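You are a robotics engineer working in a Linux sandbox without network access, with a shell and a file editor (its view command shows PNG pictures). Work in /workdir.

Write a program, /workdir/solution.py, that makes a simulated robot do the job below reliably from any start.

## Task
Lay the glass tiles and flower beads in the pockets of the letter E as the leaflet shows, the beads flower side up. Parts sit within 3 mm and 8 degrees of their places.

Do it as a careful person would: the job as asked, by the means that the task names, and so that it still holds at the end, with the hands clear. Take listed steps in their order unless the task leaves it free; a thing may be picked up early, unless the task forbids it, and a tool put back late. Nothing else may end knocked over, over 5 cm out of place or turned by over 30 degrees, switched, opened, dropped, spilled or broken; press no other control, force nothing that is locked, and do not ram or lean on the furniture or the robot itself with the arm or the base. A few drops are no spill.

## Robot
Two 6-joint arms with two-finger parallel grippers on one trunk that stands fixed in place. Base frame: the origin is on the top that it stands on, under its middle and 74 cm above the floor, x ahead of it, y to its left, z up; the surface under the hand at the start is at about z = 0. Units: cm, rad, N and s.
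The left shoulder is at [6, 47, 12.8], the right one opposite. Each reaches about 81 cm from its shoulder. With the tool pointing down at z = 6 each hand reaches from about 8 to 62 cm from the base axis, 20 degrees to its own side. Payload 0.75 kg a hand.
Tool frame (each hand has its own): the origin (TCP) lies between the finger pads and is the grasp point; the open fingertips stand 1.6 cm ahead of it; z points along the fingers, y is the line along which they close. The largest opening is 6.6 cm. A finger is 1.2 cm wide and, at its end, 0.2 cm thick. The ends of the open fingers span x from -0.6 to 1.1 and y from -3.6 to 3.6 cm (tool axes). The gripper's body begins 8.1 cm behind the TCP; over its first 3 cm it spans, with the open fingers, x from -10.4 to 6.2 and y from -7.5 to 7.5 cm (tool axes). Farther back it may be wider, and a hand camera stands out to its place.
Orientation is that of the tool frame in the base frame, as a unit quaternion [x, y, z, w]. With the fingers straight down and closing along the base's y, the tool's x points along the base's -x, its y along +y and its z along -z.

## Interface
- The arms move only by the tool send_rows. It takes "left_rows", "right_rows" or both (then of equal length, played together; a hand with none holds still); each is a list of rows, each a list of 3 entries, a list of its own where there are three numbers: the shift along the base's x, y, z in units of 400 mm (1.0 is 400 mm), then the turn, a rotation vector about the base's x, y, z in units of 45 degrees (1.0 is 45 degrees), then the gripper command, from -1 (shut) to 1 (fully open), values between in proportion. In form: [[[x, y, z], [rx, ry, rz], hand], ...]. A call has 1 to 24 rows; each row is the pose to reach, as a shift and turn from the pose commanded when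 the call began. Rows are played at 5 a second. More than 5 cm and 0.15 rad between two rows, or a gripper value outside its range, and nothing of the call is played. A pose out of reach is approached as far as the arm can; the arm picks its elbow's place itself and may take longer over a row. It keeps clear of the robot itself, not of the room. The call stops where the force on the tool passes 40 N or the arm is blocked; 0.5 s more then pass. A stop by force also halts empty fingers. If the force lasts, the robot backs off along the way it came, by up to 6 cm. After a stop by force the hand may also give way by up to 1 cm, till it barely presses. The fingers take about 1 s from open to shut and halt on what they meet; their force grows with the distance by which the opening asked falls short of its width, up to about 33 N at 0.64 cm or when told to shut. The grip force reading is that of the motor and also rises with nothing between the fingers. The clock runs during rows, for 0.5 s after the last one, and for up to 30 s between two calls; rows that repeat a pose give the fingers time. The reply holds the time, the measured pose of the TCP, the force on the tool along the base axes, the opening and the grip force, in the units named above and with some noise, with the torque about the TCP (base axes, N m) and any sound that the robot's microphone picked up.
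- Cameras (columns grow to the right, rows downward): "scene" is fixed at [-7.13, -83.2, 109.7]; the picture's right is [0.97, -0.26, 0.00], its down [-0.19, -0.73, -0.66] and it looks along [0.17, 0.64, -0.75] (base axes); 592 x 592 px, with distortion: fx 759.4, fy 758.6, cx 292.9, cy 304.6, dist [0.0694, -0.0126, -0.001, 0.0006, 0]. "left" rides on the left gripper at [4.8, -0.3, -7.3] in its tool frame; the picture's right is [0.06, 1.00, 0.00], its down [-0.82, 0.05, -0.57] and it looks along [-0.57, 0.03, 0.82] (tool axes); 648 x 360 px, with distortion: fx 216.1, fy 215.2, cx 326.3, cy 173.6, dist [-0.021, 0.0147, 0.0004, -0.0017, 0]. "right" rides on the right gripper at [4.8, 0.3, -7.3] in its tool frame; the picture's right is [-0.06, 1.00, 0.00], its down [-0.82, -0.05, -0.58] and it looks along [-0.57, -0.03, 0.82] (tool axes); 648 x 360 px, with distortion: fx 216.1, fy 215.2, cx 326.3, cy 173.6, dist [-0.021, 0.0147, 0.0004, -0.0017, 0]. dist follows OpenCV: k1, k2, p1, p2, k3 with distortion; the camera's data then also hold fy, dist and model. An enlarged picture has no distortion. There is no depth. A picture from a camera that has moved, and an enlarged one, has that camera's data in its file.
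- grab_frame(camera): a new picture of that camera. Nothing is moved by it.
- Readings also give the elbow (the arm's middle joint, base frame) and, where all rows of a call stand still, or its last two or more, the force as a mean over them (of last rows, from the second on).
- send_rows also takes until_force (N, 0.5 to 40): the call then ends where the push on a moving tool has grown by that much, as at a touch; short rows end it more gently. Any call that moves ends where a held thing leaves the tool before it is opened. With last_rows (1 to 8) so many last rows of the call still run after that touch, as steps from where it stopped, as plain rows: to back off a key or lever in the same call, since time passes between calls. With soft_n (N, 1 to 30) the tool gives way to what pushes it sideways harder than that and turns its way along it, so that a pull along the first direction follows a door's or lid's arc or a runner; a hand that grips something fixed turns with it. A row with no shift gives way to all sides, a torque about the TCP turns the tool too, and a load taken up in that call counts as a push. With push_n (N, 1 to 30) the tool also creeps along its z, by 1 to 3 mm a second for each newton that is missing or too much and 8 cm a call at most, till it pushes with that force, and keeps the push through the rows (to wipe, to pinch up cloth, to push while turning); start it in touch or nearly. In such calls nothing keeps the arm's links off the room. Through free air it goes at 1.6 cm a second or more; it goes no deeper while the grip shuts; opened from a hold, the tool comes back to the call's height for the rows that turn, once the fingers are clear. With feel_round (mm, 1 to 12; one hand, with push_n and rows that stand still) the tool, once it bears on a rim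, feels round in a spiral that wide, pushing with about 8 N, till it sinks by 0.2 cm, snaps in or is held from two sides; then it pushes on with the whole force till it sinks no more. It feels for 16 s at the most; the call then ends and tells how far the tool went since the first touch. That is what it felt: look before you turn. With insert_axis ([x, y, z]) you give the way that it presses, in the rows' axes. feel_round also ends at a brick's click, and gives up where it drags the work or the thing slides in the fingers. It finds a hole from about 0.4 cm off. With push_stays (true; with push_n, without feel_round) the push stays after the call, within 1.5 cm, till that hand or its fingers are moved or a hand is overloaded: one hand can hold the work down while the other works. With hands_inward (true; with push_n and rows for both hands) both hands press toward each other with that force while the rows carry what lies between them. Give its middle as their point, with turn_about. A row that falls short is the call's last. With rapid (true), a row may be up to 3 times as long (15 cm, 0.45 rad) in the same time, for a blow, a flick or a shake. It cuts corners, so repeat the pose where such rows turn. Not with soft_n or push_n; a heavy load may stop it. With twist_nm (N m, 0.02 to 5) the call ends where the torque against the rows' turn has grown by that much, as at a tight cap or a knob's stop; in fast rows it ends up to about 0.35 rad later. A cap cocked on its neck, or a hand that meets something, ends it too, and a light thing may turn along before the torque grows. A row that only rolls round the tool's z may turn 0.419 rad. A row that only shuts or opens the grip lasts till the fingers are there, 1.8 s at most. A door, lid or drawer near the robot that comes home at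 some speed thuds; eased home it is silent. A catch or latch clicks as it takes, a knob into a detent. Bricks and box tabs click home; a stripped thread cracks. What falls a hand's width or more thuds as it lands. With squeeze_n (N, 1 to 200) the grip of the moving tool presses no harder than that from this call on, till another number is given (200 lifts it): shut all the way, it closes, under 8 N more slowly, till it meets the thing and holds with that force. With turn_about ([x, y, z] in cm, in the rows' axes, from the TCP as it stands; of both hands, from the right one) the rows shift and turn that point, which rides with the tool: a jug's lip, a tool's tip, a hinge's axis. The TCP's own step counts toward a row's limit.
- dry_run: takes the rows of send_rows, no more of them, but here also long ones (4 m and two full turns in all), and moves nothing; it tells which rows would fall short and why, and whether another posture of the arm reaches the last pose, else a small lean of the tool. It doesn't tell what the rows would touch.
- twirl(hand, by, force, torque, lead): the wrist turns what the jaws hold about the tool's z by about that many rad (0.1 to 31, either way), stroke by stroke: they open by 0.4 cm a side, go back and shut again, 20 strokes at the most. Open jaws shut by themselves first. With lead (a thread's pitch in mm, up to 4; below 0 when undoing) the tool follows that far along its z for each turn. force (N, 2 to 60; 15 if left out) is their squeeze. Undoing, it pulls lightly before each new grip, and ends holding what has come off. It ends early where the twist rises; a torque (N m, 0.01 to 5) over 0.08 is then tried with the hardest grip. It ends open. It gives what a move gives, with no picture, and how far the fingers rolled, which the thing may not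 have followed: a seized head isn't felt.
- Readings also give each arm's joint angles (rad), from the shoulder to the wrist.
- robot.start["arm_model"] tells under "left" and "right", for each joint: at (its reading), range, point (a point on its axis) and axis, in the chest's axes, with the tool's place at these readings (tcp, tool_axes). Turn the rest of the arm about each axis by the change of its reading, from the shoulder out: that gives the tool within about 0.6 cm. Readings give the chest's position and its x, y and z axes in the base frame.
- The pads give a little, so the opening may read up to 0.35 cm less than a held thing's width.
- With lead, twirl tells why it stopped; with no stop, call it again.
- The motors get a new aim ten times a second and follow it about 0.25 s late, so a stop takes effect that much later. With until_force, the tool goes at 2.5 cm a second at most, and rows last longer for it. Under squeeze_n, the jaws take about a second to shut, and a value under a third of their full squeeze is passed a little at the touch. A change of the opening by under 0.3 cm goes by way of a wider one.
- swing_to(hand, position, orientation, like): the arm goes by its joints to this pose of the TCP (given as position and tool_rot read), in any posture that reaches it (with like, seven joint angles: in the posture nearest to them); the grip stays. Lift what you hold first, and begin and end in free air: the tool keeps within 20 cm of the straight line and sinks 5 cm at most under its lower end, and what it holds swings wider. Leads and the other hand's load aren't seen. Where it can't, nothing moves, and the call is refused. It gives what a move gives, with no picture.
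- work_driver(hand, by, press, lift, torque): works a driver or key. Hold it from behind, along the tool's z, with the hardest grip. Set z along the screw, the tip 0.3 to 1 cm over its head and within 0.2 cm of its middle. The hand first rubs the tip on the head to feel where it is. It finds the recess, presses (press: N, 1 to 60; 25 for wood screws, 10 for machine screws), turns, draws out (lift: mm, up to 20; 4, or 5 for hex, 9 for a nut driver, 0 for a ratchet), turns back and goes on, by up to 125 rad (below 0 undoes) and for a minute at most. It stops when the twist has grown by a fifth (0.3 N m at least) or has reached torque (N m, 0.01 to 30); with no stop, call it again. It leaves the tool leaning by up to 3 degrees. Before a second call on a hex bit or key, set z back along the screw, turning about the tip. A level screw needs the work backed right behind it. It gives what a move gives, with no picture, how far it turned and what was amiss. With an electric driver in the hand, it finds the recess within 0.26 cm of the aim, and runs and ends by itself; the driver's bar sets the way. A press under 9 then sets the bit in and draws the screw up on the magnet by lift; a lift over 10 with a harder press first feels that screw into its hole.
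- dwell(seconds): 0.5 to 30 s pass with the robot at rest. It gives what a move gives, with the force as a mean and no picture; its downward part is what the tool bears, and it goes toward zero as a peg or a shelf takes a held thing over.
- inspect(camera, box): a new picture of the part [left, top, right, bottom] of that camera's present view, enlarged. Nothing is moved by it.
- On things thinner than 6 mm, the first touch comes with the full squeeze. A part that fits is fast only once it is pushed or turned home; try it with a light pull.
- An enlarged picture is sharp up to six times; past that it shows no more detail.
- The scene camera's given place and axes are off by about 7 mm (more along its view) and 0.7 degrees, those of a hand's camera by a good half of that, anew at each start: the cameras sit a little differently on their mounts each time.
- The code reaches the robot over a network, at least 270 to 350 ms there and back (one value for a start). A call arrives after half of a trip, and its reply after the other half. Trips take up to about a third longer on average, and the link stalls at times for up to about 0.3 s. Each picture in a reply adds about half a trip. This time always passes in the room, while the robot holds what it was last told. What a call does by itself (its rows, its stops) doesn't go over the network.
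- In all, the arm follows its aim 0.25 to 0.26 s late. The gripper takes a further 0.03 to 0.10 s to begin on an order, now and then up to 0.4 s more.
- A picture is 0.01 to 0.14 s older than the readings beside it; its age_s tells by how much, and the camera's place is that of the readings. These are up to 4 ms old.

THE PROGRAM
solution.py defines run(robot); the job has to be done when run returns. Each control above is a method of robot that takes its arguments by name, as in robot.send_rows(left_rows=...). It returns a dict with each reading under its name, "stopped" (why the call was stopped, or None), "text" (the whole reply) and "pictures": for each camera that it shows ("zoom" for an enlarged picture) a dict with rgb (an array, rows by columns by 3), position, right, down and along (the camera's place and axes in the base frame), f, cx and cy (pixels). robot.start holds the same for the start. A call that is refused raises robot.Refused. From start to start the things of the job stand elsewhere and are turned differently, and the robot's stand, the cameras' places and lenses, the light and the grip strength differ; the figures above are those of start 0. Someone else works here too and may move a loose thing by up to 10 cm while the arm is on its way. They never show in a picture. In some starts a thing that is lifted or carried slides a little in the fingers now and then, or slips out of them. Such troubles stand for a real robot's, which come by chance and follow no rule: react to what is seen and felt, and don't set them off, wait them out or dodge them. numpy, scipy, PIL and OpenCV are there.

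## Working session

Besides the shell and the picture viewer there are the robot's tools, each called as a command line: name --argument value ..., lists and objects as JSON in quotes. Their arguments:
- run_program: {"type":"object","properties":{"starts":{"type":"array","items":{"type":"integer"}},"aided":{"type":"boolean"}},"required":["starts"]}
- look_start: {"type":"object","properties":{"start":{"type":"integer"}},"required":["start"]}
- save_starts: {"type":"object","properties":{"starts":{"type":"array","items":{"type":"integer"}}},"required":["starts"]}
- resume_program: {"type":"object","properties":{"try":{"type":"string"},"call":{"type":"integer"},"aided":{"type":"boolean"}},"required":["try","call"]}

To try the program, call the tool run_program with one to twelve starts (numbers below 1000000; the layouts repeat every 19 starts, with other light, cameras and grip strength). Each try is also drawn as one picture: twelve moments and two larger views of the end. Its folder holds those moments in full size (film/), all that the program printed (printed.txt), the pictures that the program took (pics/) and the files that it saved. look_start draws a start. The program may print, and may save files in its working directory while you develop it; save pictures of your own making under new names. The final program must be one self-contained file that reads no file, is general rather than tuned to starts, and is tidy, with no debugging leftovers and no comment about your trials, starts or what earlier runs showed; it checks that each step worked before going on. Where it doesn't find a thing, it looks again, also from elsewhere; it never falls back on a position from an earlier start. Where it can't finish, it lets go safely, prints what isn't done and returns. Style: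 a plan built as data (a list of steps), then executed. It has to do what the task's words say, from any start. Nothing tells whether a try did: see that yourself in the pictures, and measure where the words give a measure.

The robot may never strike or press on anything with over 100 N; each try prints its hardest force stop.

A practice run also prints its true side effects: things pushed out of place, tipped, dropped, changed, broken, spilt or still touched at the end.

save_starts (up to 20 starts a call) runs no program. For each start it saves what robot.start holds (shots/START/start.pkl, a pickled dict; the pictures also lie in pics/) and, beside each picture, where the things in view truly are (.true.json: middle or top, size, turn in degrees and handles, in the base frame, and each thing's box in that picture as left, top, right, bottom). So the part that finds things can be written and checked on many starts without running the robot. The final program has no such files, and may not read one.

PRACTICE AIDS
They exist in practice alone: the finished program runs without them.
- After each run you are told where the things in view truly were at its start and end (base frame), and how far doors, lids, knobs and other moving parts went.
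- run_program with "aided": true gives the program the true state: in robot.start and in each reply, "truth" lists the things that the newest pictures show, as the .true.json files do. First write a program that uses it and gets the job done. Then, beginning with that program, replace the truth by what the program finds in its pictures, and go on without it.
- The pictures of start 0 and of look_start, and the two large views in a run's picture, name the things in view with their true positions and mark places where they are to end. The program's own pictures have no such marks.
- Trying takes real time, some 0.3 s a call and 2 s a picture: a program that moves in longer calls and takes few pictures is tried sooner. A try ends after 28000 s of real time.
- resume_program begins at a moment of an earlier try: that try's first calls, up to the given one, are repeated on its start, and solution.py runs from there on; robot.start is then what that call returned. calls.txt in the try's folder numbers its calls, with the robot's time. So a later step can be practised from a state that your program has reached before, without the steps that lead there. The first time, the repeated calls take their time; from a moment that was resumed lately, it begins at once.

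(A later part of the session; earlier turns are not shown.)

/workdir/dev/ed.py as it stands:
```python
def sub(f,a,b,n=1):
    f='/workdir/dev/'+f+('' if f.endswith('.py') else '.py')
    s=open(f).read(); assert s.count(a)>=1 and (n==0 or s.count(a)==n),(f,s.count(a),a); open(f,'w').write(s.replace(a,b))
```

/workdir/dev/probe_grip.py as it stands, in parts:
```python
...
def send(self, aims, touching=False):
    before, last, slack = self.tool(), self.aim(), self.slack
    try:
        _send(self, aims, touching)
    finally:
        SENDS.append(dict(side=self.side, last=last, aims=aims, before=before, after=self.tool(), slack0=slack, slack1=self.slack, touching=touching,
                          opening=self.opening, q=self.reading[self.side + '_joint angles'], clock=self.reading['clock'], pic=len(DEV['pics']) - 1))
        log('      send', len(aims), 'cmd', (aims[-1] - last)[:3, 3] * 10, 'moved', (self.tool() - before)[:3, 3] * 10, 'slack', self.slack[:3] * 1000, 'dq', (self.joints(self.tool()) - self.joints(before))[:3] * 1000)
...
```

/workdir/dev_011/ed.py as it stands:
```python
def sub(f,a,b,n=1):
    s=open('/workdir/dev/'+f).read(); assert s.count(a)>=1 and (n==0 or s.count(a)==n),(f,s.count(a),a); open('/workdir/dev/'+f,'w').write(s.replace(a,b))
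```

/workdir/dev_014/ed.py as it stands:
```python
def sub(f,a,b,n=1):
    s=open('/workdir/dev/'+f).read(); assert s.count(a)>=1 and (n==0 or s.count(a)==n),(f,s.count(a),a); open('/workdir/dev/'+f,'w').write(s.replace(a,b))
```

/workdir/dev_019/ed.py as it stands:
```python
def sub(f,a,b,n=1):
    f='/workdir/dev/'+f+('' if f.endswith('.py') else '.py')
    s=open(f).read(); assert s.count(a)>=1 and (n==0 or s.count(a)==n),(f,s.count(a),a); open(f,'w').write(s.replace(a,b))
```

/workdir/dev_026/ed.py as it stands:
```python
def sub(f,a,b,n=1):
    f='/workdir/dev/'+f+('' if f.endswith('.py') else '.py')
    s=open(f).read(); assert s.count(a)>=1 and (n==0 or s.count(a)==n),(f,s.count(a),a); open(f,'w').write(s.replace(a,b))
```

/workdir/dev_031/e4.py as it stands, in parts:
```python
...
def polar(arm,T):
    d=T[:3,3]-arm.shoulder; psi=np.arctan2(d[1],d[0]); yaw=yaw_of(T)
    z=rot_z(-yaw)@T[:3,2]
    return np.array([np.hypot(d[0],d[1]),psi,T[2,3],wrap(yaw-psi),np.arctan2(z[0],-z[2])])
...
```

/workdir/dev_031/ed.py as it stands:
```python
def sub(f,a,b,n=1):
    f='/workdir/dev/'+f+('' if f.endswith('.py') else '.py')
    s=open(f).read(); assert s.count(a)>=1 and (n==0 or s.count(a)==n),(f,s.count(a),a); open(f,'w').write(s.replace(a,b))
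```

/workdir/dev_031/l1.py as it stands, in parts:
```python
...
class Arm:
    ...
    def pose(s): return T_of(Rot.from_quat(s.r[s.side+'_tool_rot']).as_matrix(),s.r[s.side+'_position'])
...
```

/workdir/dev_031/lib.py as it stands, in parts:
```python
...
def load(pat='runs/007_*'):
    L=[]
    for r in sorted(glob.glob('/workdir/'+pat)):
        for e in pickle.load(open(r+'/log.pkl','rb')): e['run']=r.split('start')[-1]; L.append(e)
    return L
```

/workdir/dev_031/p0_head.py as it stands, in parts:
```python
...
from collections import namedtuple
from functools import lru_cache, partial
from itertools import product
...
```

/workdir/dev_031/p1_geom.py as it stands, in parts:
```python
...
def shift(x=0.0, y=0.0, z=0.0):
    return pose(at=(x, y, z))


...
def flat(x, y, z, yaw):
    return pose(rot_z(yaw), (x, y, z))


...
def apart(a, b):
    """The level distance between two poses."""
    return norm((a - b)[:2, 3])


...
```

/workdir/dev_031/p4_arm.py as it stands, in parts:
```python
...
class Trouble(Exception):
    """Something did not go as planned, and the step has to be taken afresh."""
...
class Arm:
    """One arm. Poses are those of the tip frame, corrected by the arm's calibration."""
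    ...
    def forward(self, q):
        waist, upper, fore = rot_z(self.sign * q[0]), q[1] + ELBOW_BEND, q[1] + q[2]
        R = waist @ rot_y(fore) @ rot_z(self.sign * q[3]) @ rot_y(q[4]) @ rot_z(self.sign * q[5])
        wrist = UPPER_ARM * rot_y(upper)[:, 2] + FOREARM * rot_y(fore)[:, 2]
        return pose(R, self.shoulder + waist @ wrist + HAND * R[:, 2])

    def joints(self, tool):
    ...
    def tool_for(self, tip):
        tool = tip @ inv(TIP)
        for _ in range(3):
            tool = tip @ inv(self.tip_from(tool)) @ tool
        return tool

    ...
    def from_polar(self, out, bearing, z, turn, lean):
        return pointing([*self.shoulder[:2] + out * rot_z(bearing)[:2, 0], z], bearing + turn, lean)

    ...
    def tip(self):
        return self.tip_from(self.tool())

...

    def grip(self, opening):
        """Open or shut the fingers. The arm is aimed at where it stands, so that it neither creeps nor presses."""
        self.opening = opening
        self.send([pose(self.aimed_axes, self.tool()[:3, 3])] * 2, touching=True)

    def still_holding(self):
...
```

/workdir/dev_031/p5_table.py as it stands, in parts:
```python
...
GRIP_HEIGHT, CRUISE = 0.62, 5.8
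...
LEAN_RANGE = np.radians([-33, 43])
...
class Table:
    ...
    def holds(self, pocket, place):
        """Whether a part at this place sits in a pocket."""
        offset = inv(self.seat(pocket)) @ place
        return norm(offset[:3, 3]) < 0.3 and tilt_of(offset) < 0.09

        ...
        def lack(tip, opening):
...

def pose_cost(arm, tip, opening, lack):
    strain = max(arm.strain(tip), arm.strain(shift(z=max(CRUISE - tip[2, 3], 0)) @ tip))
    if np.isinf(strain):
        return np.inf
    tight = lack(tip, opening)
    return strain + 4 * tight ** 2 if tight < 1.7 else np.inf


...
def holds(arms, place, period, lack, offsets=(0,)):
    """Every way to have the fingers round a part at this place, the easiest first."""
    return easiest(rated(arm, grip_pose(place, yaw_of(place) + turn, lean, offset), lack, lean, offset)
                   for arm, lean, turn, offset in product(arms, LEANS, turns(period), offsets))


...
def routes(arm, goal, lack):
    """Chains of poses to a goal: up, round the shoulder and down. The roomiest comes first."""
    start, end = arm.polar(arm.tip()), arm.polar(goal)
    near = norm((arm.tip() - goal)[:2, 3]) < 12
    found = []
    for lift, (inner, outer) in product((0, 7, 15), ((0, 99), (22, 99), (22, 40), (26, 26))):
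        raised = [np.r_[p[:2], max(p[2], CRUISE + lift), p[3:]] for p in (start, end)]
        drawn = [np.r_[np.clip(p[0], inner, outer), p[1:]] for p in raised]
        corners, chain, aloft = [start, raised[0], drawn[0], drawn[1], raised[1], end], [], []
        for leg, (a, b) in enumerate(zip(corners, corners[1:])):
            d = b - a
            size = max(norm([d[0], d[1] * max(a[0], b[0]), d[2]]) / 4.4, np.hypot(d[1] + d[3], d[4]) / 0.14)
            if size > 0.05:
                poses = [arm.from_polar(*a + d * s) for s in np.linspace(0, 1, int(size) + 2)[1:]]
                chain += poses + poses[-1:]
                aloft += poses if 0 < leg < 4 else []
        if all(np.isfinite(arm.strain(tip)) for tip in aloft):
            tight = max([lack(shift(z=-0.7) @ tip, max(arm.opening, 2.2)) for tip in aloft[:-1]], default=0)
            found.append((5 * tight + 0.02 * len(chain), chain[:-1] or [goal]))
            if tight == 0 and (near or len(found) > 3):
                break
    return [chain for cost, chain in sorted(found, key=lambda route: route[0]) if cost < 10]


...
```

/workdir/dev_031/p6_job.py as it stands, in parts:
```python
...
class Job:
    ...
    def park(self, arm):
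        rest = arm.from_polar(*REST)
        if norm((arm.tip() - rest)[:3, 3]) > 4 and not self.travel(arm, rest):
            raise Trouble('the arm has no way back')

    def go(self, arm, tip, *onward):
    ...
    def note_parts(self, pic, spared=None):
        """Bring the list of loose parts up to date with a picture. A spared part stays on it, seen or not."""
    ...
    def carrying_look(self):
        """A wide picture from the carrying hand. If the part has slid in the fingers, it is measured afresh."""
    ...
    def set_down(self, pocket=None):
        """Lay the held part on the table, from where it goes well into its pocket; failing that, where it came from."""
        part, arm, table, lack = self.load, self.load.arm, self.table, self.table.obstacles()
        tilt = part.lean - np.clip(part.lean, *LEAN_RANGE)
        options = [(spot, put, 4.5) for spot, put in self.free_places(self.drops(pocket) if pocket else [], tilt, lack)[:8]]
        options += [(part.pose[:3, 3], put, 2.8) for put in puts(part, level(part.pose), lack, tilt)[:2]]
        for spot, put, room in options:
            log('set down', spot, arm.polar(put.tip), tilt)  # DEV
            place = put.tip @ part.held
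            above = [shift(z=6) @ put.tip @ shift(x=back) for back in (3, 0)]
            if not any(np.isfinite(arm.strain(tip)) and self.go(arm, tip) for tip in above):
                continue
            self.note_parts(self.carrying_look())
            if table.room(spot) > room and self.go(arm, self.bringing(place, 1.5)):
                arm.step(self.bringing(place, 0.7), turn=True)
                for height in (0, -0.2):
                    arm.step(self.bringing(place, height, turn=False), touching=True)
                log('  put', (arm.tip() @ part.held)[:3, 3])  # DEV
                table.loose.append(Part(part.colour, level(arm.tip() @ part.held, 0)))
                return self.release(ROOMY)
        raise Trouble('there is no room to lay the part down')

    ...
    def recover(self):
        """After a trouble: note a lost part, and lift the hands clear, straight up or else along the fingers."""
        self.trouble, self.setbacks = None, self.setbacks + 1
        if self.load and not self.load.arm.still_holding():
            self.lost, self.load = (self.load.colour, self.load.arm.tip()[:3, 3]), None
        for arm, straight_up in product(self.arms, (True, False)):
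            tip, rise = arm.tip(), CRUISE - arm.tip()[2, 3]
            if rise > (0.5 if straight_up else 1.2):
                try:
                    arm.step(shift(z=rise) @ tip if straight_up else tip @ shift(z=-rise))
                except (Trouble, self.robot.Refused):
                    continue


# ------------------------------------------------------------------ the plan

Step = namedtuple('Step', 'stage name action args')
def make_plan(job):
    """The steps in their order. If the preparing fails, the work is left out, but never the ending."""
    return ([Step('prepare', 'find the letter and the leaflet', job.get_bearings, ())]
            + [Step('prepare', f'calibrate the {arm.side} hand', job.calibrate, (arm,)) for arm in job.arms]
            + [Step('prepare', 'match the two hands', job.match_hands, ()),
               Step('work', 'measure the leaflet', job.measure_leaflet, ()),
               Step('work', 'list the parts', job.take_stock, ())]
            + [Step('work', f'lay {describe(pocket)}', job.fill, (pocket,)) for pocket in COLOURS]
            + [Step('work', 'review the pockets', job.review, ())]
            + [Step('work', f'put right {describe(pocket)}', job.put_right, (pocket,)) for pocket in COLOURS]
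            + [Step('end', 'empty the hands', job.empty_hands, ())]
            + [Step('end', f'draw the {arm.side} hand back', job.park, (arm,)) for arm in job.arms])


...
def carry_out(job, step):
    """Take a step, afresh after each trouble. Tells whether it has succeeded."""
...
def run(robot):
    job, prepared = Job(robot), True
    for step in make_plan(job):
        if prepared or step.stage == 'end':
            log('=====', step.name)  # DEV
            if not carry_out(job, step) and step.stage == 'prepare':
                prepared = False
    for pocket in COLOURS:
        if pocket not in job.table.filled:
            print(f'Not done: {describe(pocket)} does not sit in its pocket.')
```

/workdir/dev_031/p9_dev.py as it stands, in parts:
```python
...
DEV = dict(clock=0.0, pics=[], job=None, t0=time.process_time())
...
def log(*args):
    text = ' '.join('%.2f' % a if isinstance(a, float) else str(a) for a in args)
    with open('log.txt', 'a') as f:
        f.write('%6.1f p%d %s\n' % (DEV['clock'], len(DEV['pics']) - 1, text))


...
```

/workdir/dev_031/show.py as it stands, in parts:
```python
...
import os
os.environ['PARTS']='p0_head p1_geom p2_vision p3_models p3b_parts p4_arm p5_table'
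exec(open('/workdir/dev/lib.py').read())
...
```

```bash
cd /workdir && python3 - <<'EOF'
exec(open('dev/ed.py').read())
# B: re-centre in joint space
sub('p4_arm','''        self.opening = opening
        self.send([pose(self.aimed_axes, self.tool()[:3, 3])] * 2, touching=True)
''','''        self.opening, now = opening, self.joints(self.tool())
        unbend = (self.forward(now) @ inv(self.forward(now + self.slack)))[:3, :3]
        self.send([pose(unbend @ self.aimed_axes, self.tool()[:3, 3])] * 2, touching=True)
''')
# C: a way out
sub('p4_arm','''    def grip(self, opening):''','''    def swing(self, tip):
        """The way out of a posture that no route leaves: rise, then go to a pose by the joints."""
        self.step(shift(z=max(12 - self.tip()[2, 3], 0)) @ self.tip())
        tool = self.tool_for(tip)
        self.reading = self.robot.swing_to(hand=self.side, position=tool[:3, 3].tolist(),
                                           orientation=Rotation.from_matrix(tool[:3, :3]).as_quat().tolist(),
                                           like=list(self.robot.start[self.side + '_joint angles']))
        self.aimed_axes, self.slack = self.tool()[:3, :3], np.zeros(6)
        if self.reading['stopped']:
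            raise Trouble(self.reading['stopped'])

    def grip(self, opening):''')
sub('p6_job','''            raise Trouble('the arm has no way back')
''','''            log('NOTE swing')  # DEV
            arm.swing(rest)
''')
sub('p6_job','''        tilt = part.lean - np.clip(part.lean, *LEAN_RANGE)
''','''        lean, tilt = part.lean, part.lean - np.clip(part.lean, *LEAN_RANGE)
''')
sub('p6_job','''            self.note_parts(self.carrying_look())
''','''            self.note_parts(self.carrying_look())
            if abs(part.lean - lean) > 0.1:
                raise Trouble('the part has swung in the fingers')
''')
sub('p6_job','''            tip, rise = arm.tip(), CRUISE - arm.tip()[2, 3]
            if rise > (0.5 if straight_up else 1.2):
                try:
                    arm.step(shift(z=rise) @ tip if straight_up else tip @ shift(z=-rise))
                except (Trouble, self.robot.Refused):
                    continue
''','''            tip, rise = arm.tip(), CRUISE - arm.tip()[2, 3]
            if rise > (0.5 if straight_up else 1.2):
                try:
                    arm.step(shift(z=rise) @ tip if straight_up else tip @ shift(z=-rise))
                except (Trouble, self.robot.Refused):
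                    continue
        for arm in self.arms:
            if np.isinf(arm.strain(arm.tip())):
                self.park(arm)
''')
sub('p6_job','''"""After a trouble: note a lost part, and lift the hands clear, straight up or else along the fingers."""''',
 '''"""After a trouble: note a lost part, lift the hands clear, and draw back an arm that stands awkwardly."""''')
# A: sag
sub('p5_table','''def pose_cost(arm, tip, opening, lack):
    strain = max(arm.strain(tip), arm.strain(shift(z=max(CRUISE - tip[2, 3], 0)) @ tip))
''','''def droop(out):
    """How much lower than usual a travelling hand may hang this far out from its shoulder."""
    return 0.08 * max(out - 38, 0)


def pose_cost(arm, tip, opening, lack):
    rise = CRUISE + droop(apart(tip, shift(*arm.shoulder))) - tip[2, 3]
    strain = max(arm.strain(tip), arm.strain(shift(z=max(rise, 0)) @ tip))
''')
sub('p5_table','max(p[2], CRUISE + lift)','max(p[2], CRUISE + droop(p[0]) + lift)')
sub('p5_table','''                poses = [arm.from_polar(*a + d * s) for s in np.linspace(0, 1, int(size) + 2)[1:]]
                chain += poses + poses[-1:]
                aloft += poses if 0 < leg < 4 else []
        if all(np.isfinite(arm.strain(tip)) for tip in aloft):
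            tight = max([lack(shift(z=-0.7) @ tip, max(arm.opening, 2.2)) for tip in aloft[:-1]], default=0)
''','''                stops = np.linspace(a, b, int(size) + 2)[1:]
                poses = [arm.from_polar(*stop) for stop in stops]
                chain += poses + poses[-1:]
                aloft += zip(poses, stops[:, 0]) if 0 < leg < 4 else []
        if all(np.isfinite(arm.strain(tip)) for tip, _ in aloft):
            tight = max([lack(shift(z=-0.7 - droop(out)) @ tip, max(arm.opening, 2.2)) for tip, out in aloft[:-1]], default=0)
''')
sub('p6_job','''    job, prepared = Job(robot), True
    for step in make_plan(job):
        if prepared or step.stage == 'end':
            log('=====', step.name)  # DEV
            if not carry_out(job, step) and step.stage == 'prepare':
                prepared = False
''','''    job, prepared, failures_in_a_row = Job(robot), True, 0
    for step in make_plan(job):
        if (prepared and failures_in_a_row < 4) or step.stage == 'end':
            log('=====', step.name)  # DEV
            succeeded = carry_out(job, step)
            prepared = prepared and (succeeded or step.stage != 'prepare')
            failures_in_a_row = 0 if succeeded else failures_in_a_row + 1
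''')
sub('p6_job','''"""The steps in their order. If the preparing fails, the work is left out, but never the ending."""''',
 '''"""The steps in their order. If the preparing fails or the work keeps failing, only the ending is left."""''')
EOF
grep -n "^def run" -A 16 dev/p6_job.py; cat dev/lib.py | head -30; python3 - <<'EOF'
import pickle,json
print(open('/workdir/shots/10/pics/000_scene.true.json').read()[:600]) if __import__('os').path.exists('/workdir/shots/10/pics/000_scene.true.json') else print(__import__('os').listdir('/workdir/shots/10'))
EOF
```

```text
670:def run(robot):
671-    job, prepared, failures_in_a_row = Job(robot), True, 0
672-    for step in make_plan(job):
673-        if (prepared and failures_in_a_row < 4) or step.stage == 'end':
674-            log('=====', step.name)  # DEV
675-            succeeded = carry_out(job, step)
676-            prepared = prepared and (succeeded or step.stage != 'prepare')
677-            failures_in_a_row = 0 if succeeded else failures_in_a_row + 1
678-    for pocket in COLOURS:
679-        if pocket not in job.table.filled:
680-            print(f'Not done: {describe(pocket)} does not sit in its pocket.')
import pickle,sys,time,glob,os
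PARTS=os.environ.get('PARTS','p0_head p1_geom p2_vision p3_models').split()
for p in PARTS: exec(compile(open(f'/workdir/dev/{p}.py').read(),f'/workdir/dev/{p}.py','exec'))
sys.path.insert(0,'/workdir')
from mont import mont
np.set_printoptions(precision=2,suppress=True,linewidth=200)
def draw(pic,T,edges,im=None,col=(255,0,255),r=10):
    im=pic.rgb[...,::-1].copy() if im is None else im
    P=carry(T,edges[:,:3])
    for u in pic.pixels(P[P[:,2]>1]):
        if abs(u).max()<2000: cv2.circle(im,(int(u[0]*16),int(u[1]*16)),r,col,-1,cv2.LINE_AA,4)
    return im
def topic(e):
    T=e['pose']
    pic=Picture(dict(rgb=e['rgb'],f=e['f'],cx=e['centre'][0],cy=e['centre'][1],right=T[:3,0],down=T[:3,1],along=T[:3,2],position=T[:3,3]))
    if 'tic' in e:
        pic.fingers=[carry(e['tic'],b) for b in finger_bodies(e['width'])]; pic.tip=e['tip']; pic.tool=e['tool']
    return pic
def load(pat='runs/007_*'):
    L=[]
    for r in sorted(glob.glob('/workdir/'+pat)):
        for e in pickle.load(open(r+'/log.pkl','rb')): e['run']=r.split('start')[-1]; L.append(e)
    return L
{"time_s": 0.0, "things": [{"name": "pocketed ee letter", "centre": [34.0, 11.2, 1.3], "size": [13.2, 22.2, 2.5], "yaw": 96.0, "tilt": 0, "foot_top_z": [0.0, 2.5], "box": [201, 297, 381, 378]}, {"name": "glass tile", "centre": [25.5, 24.6, 1.0], "size": [2.2, 2.2, 1.2], "yaw": -178.0, "tilt": 0, "foot_top_z": [0.4, 1.6], "box": [315, 392, 338, 411]}, {"name": "glass tile", "centre": [47.4, 24.7, 0.6], "size": [2.2, 2.2, 1.2], "yaw": -11.0, "tilt": 0, "foot_top_z": [0.0, 1.2], "box": [147, 364, 173, 383]}, {"name": "glass tile", "centre": [28.1, 37.4, 1.0], "size": [2.2, 2.2, 1.2], "yaw": -13.0
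```

save_starts --starts '[567901]'

```text
shots/567901: start.pkl, pics/000_scene.true.json, pics/000_right.true.json, pics/000_left.true.json
```

```bash
cd /workdir && python3 - <<'EOF'
exec(open('dev/ed.py').read())
sub('p6_job','''                try:
                    arm.step(shift(z=rise) @ tip if straight_up else tip @ shift(z=-rise))
                except (Trouble, self.robot.Refused):
                    continue
        for arm in self.arms:
            if np.isinf(arm.strain(arm.tip())):
                self.park(arm)
''','''                with suppress(Trouble, self.robot.Refused):
                    arm.step(shift(z=rise) @ tip if straight_up else tip @ shift(z=-rise))
        for arm in self.arms:
            if np.isinf(arm.strain(arm.tip())):
                with suppress(Trouble, self.robot.Refused):
                    self.park(arm)
''')
sub('p0_head','from functools','from contextlib import suppress\nfrom functools')
EOF
cat > dev/t_holds.py <<'EOF'
import os,json
os.environ['PARTS']='p0_head p1_geom p2_vision p3_models p3b_parts p4_arm p5_table'
exec(open('/workdir/dev/lib.py').read())
def log(*a): pass
new=droop
for s in range(19):
    class R: start=pickle.load(open(f'/workdir/shots/{s}/start.pkl','rb'))
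    arms=[Arm(R,'left'),Arm(R,'right')]
    things={}
    for f in glob.glob(f'/workdir/shots/{s}/pics/*.true.json'):
        for t in json.load(open(f))['things']: things[tuple(t['centre'])]=t
    out=[]
    for t in things.values():
        if t['name'] not in('glass tile','flower bead'): continue
        P=flat(t['centre'][0],t['centre'][1],t['centre'][2]-0.6,np.radians(t['yaw'])); c=[]
        for droop in (lambda o:0,new):
            h=holds(arms,P,np.pi/2,lambda tip,o:0)
            c.append((h[0].cost,h[0].arm.polar(h[0].tip)[0],h[0].lean) if h else (99,0,0))
        if c[1][0]>1.0: out.append('%s old %.1f new %.1f out %.0f lean %.2f'%(t['centre'][:2],c[0][0],*c[1]))
    print(s,out)
EOF
python3 dev/t_holds.py; python3 dev/mkresume.py 031_start567901 567901 32 "lay the green tile of row 1, column 3" && python3 build.py dev/resume.py
```

```text
0 []
1 []
2 []
3 []
4 []
5 []
6 []
7 []
8 []
9 []
10 []
11 []
12 []
13 []
14 []
15 []
16 []
17 []
18 ['[52.0, 1.1] old 1.6 new 1.6 out 65 lean 0.56']
1920 lines
```

resume_program --try "031_start567901" --call 109

```text
start 567901: the program ran to its end; ended at 211 s after 37 calls; force stops 0; side effects: none; picture: runs/035_start567901/film.png
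truly, at the start (base frame, cm): pocketed ee letter middle [34.0, 11.2, 1.3], turned 96.0 degrees; glass tile middle [25.5, 24.6, 1.0], turned -178.0 degrees; glass tile middle [47.4, 24.7, 0.6], turned -11.0 degrees; glass tile middle [28.1, 37.4, 1.0], turned -13.0 degrees; flower bead middle [37.0, 24.4, 1.0], turned 137.0 degrees; glass tile middle [40.0, 46.2, 0.6], turned -179.0 degrees; glass tile middle [47.1, 41.4, 0.6], turned -3.0 degrees; flower bead middle [34.2, 35.2, 1.0], turned -150.0 degrees; glass tile middle [31.1, 48.3, 0.6], turned -101.0 degrees; glass tile middle [34.6, -21.4, 0.6], turned -68.0 degrees; flower bead middle [45.8, -18.8, 0.6], turned 93.0 degrees; glass tile middle [46.6, 0.4, 0.6], turned -44.0 degrees; glass tile middle [32.6, 0.8, 0.6], turned -87.0 degrees; glass tile middle [57.1, -12.9, 0.6], turned -108.0 degrees; glass tile middle [17.3, 13.9, 0.6], turned 143.0 degrees; glass tile middle [40.3, -13.4, 1.0], turned 167.0 degrees
truly, at the end (base frame, cm): pocketed ee letter middle [29.4, 18.7, 1.3], turned 84.0 degrees; glass tile middle [24.6, 29.6, 1.0], turned 177.0 degrees; glass tile middle [47.4, 24.7, 0.6], turned -11.0 degrees; glass tile middle [20.6, 21.2, 2.7], turned -96.0 degrees; flower bead middle [36.0, 28.6, 1.0], turned 132.0 degrees; glass tile middle [40.0, 46.2, 0.6], turned -179.0 degrees; glass tile middle [47.1, 41.4, 0.6], turned -3.0 degrees; flower bead middle [34.2, 39.6, 1.0], turned -155.0 degrees; glass tile middle [31.1, 48.3, 0.6], turned -101.0 degrees; glass tile middle [20.0, 15.1, 2.7], turned -96.0 degrees; flower bead middle [45.8, -18.8, 0.6], turned 93.0 degrees; glass tile middle [46.6, 0.4, 0.6], turned -44.0 degrees; glass tile middle [32.6, 0.8, 0.6], turned -87.0 degrees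; glass tile middle [13.2, 9.5, 0.6], turned -95.0 degrees; glass tile middle [16.5, 14.2, 0.6], turned 163.0 degrees; glass tile middle [40.3, -13.4, 1.0], turned 167.0 degrees
```

```bash
cd /workdir && grep -v " dry \|no route" runs/035_start567901/log.txt | head -24 | cut -c1-200; grep swing_to runs/035_start567901/calls.txt
```

```text
   0.0 p0 ===== lay the green tile of row 1, column 3
   0.0 p0 choose (0, 2) green [[0.4, 0.1, 5.2], [0.5, 0.1, 5.2], [0.5, 0.1, 5.3], [0.4, 0.1, 5.3]]
 173.6 p0    went right [25.  0. 24.  0.  0.] 25 [-3.16 -2.02 -0.28]
 176.0 p0    went left [25.23 -0.4   8.   -0.02  0.  ] 5 [-0.5   0.12 -4.3 ]
 176.0 p1   new part green [24.36 29.39]
 176.0 p1   new part green [27.72 42.6 ]
 176.0 p1   new part blue [33.91 40.01]
 176.0 p1   new part red [35.73 29.22]
 176.0 p1   part green  [0.09 0.04 0.12 0.05] [ 12.09 -15.76   4.03   0.02   0.03  -0.  ] at [29.23 35.73  0.4 ] 0.13
 176.0 p1   outlined 0.14 0.00
 176.0 p1   gone green [28.02 37.3 ]
 176.0 p1 choose (0, 2) green [[0.4, 5.2, 0.0, 0.1], [0.5, 5.2, 0.1, 0.1], [0.5, 5.3, 0.1, 0.1], [0.4, 5.3, 0.1, 0.1]]
 179.4 p1    went left [31.14 -0.84  8.   -0.02  0.  ] 4 [-1.44 -3.16  0.24]
 179.4 p2   letter 336 1.00 [ 0.72 -1.65  0.44 -0.26 -0.12  0.16]
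 179.4 p2   part green green [0.39 0.29 0.38 0.28] [12.56  3.09 -0.02 -0.03 -0.24 -2.65] at [26.8  24.59 -0.  ] 0.06
 179.4 p2   outlined 0.53 0.48
 179.4 p2   gone green [25.54 24.28]
 179.4 p2 choose (0, 2) green [[5.2, 0.1, 0.1], [5.2, 0.1, 0.1], [5.3, 0.1, 0.1], [5.3, 0.1, 0.1]]
 183.0 p2    went left [23.34 -0.18  8.   -0.02  0.  ] 5 [-2.58  3.31 -3.57]
 183.0 p3   part green green [0.72 0.7  0.3  0.26] [ -2.49  -1.11   5.83  -0.    -0.07 -16.04] at [27.59 42.32  0.58] 0.04
 183.0 p3   outlined 0.72 1.00
 186.0 p3    went left [22.09 -0.21  3.6  -0.07  0.  ] 3 [ 0.24 -0.59 -1.44]
 186.0 p3 pick left green [27.59 42.32  0.58] [22.09 -0.21  1.2  -0.07  0.  ] 0.00 3.70  
 186.0 p4   part green green [1.   0.95] [-0.25  0.44  0.22 -0.02 -0.11  0.01] at [27.58 42.37  0.6 ] 0.11
```

View /workdir/runs/035_start567901/film.png

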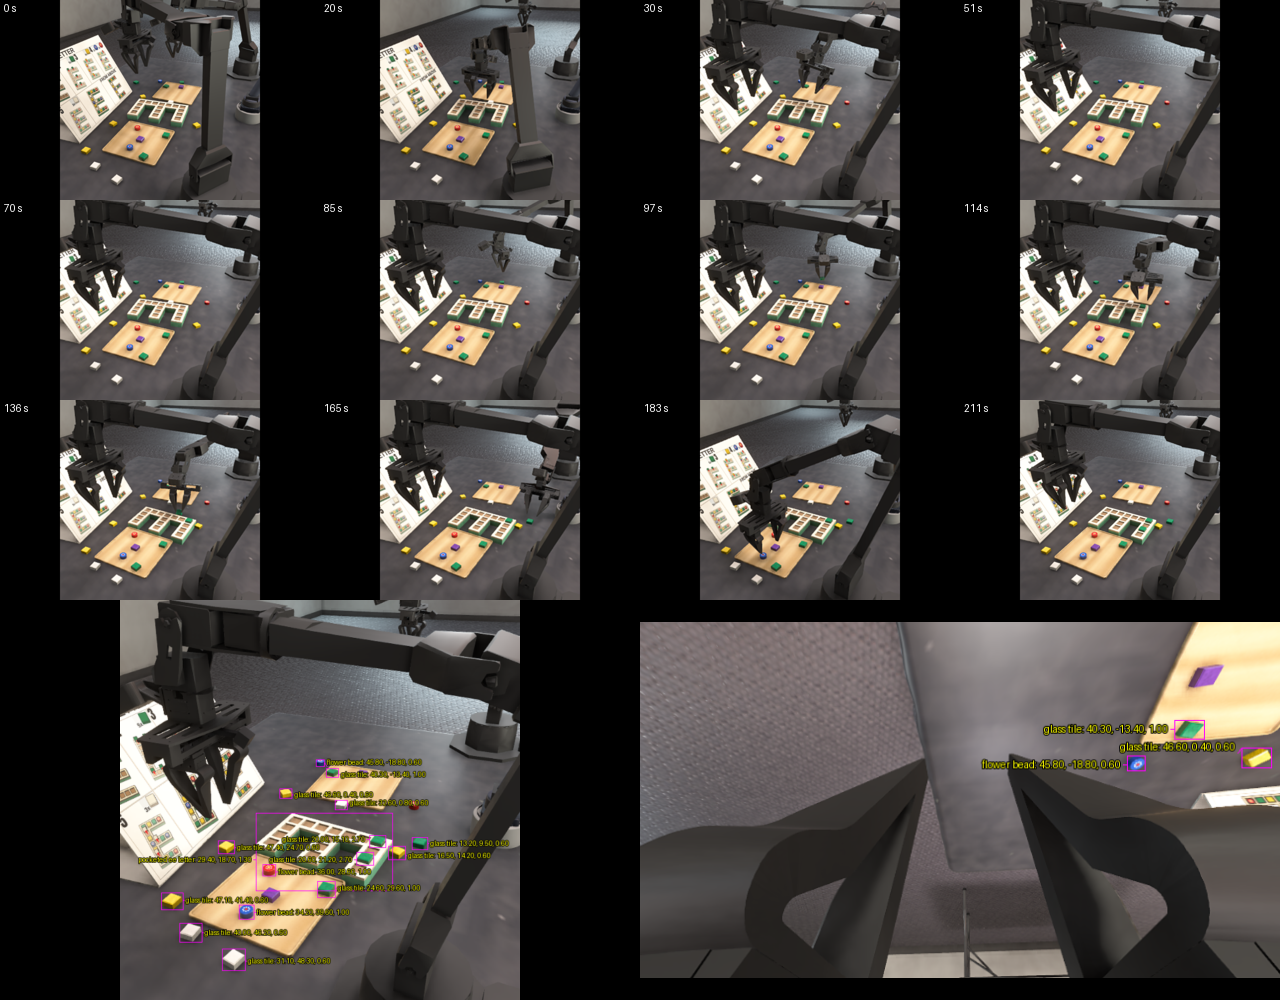

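resume_program --try "031_start567901" --call 134

```text
start 567901: the program ran to its end; ended at 220 s after 39 calls; force stops 0; side effects: none; picture: runs/036_start567901/film.png
truly, at the start (base frame, cm): pocketed ee letter middle [34.0, 11.2, 1.3], turned 96.0 degrees; glass tile middle [25.5, 24.6, 1.0], turned -178.0 degrees; glass tile middle [47.4, 24.7, 0.6], turned -11.0 degrees; glass tile middle [28.1, 37.4, 1.0], turned -13.0 degrees; flower bead middle [37.0, 24.4, 1.0], turned 137.0 degrees; glass tile middle [40.0, 46.2, 0.6], turned -179.0 degrees; glass tile middle [47.1, 41.4, 0.6], turned -3.0 degrees; flower bead middle [34.2, 35.2, 1.0], turned -150.0 degrees; glass tile middle [31.1, 48.3, 0.6], turned -101.0 degrees; glass tile middle [34.6, -21.4, 0.6], turned -68.0 degrees; flower bead middle [45.8, -18.8, 0.6], turned 93.0 degrees; glass tile middle [46.6, 0.4, 0.6], turned -44.0 degrees; glass tile middle [32.6, 0.8, 0.6], turned -87.0 degrees; glass tile middle [57.1, -12.9, 0.6], turned -108.0 degrees; glass tile middle [17.3, 13.9, 0.6], turned 143.0 degrees; glass tile middle [40.3, -13.4, 1.0], turned 167.0 degrees
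truly, at the end (base frame, cm): pocketed ee letter middle [29.4, 18.7, 1.3], turned 84.0 degrees; glass tile middle [24.6, 29.6, 1.0], turned 177.0 degrees; glass tile middle [47.4, 24.7, 0.6], turned -11.0 degrees; glass tile middle [20.6, 21.1, 2.7], turned -96.0 degrees; flower bead middle [36.0, 28.6, 1.0], turned 132.0 degrees; glass tile middle [40.0, 46.2, 0.6], turned -179.0 degrees; glass tile middle [47.1, 41.4, 0.6], turned -3.0 degrees; flower bead middle [34.2, 39.6, 1.0], turned -155.0 degrees; glass tile middle [31.1, 48.3, 0.6], turned -101.0 degrees; glass tile middle [20.0, 15.1, 2.7], turned -96.0 degrees; flower bead middle [45.8, -18.8, 0.6], turned 93.0 degrees; glass tile middle [46.6, 0.4, 0.6], turned -44.0 degrees; glass tile middle [32.6, 0.8, 0.6], turned -87.0 degrees; glass tile middle [13.2, 9.5, 0.6], turned -95.0 degrees; glass tile middle [16.5, 14.2, 0.6], turned 163.0 degrees; glass tile middle [40.3, -13.4, 1.0], turned 167.0 degrees
```

```bash
cd /workdir && d=$(ls -d runs/* | tail -1); echo $d; grep -v " dry " $d/log.txt | head -12 | cut -c1-200; grep swing_to $d/calls.txt
```

```text
runs/036_start567901
   0.0 p0 ===== lay the green tile of row 1, column 3
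   0.0 p0 choose (0, 2) green [[0.4, 0.1, 5.2], [0.5, 0.1, 5.2], [0.5, 0.1, 5.3], [0.4, 0.1, 5.3]]
   0.0 p0    no route right [25.  0. 24.  0.  0.]
   0.0 p0 NOTE swing
 179.3 p0    step [-2.24  1.39 -6.37]  
 184.6 p0    went left [25.23 -0.4   8.   -0.02  0.  ] 5 [-0.36  0.2  -4.15]
 184.6 p1   new part green [24.37 29.41]
 184.6 p1   new part green [27.74 42.56]
 184.6 p1   new part blue [33.93 40.  ]
 184.6 p1   new part red [35.84 29.2 ]
 184.6 p1   part green  [0.1  0.05 0.08 0.02] [ 12.74 -13.31   4.03  -0.04   0.02  51.49] at [29.29 35.97  0.4 ] 0.05
 184.6 p1   outlined 0.14 0.06
141 182.1 s swing_to
```

```bash
cd /workdir && python3 - <<'EOF'
exec(open('dev/ed.py').read())
sub('p4_arm','''        self.send([pose(unbend @ self.aimed_axes, self.tool()[:3, 3])] * 2, touching=True)
''','''        was = self.tip()  # DEV
        self.send([pose(unbend @ self.aimed_axes, self.tool()[:3, 3])] * 2, touching=True)
        log('   gripmove', opening, self.polar(was)[0], (self.tip() - was)[:3, 3] * 10)  # DEV
''')
EOF
python3 build.py
```

```text
1904 lines
```

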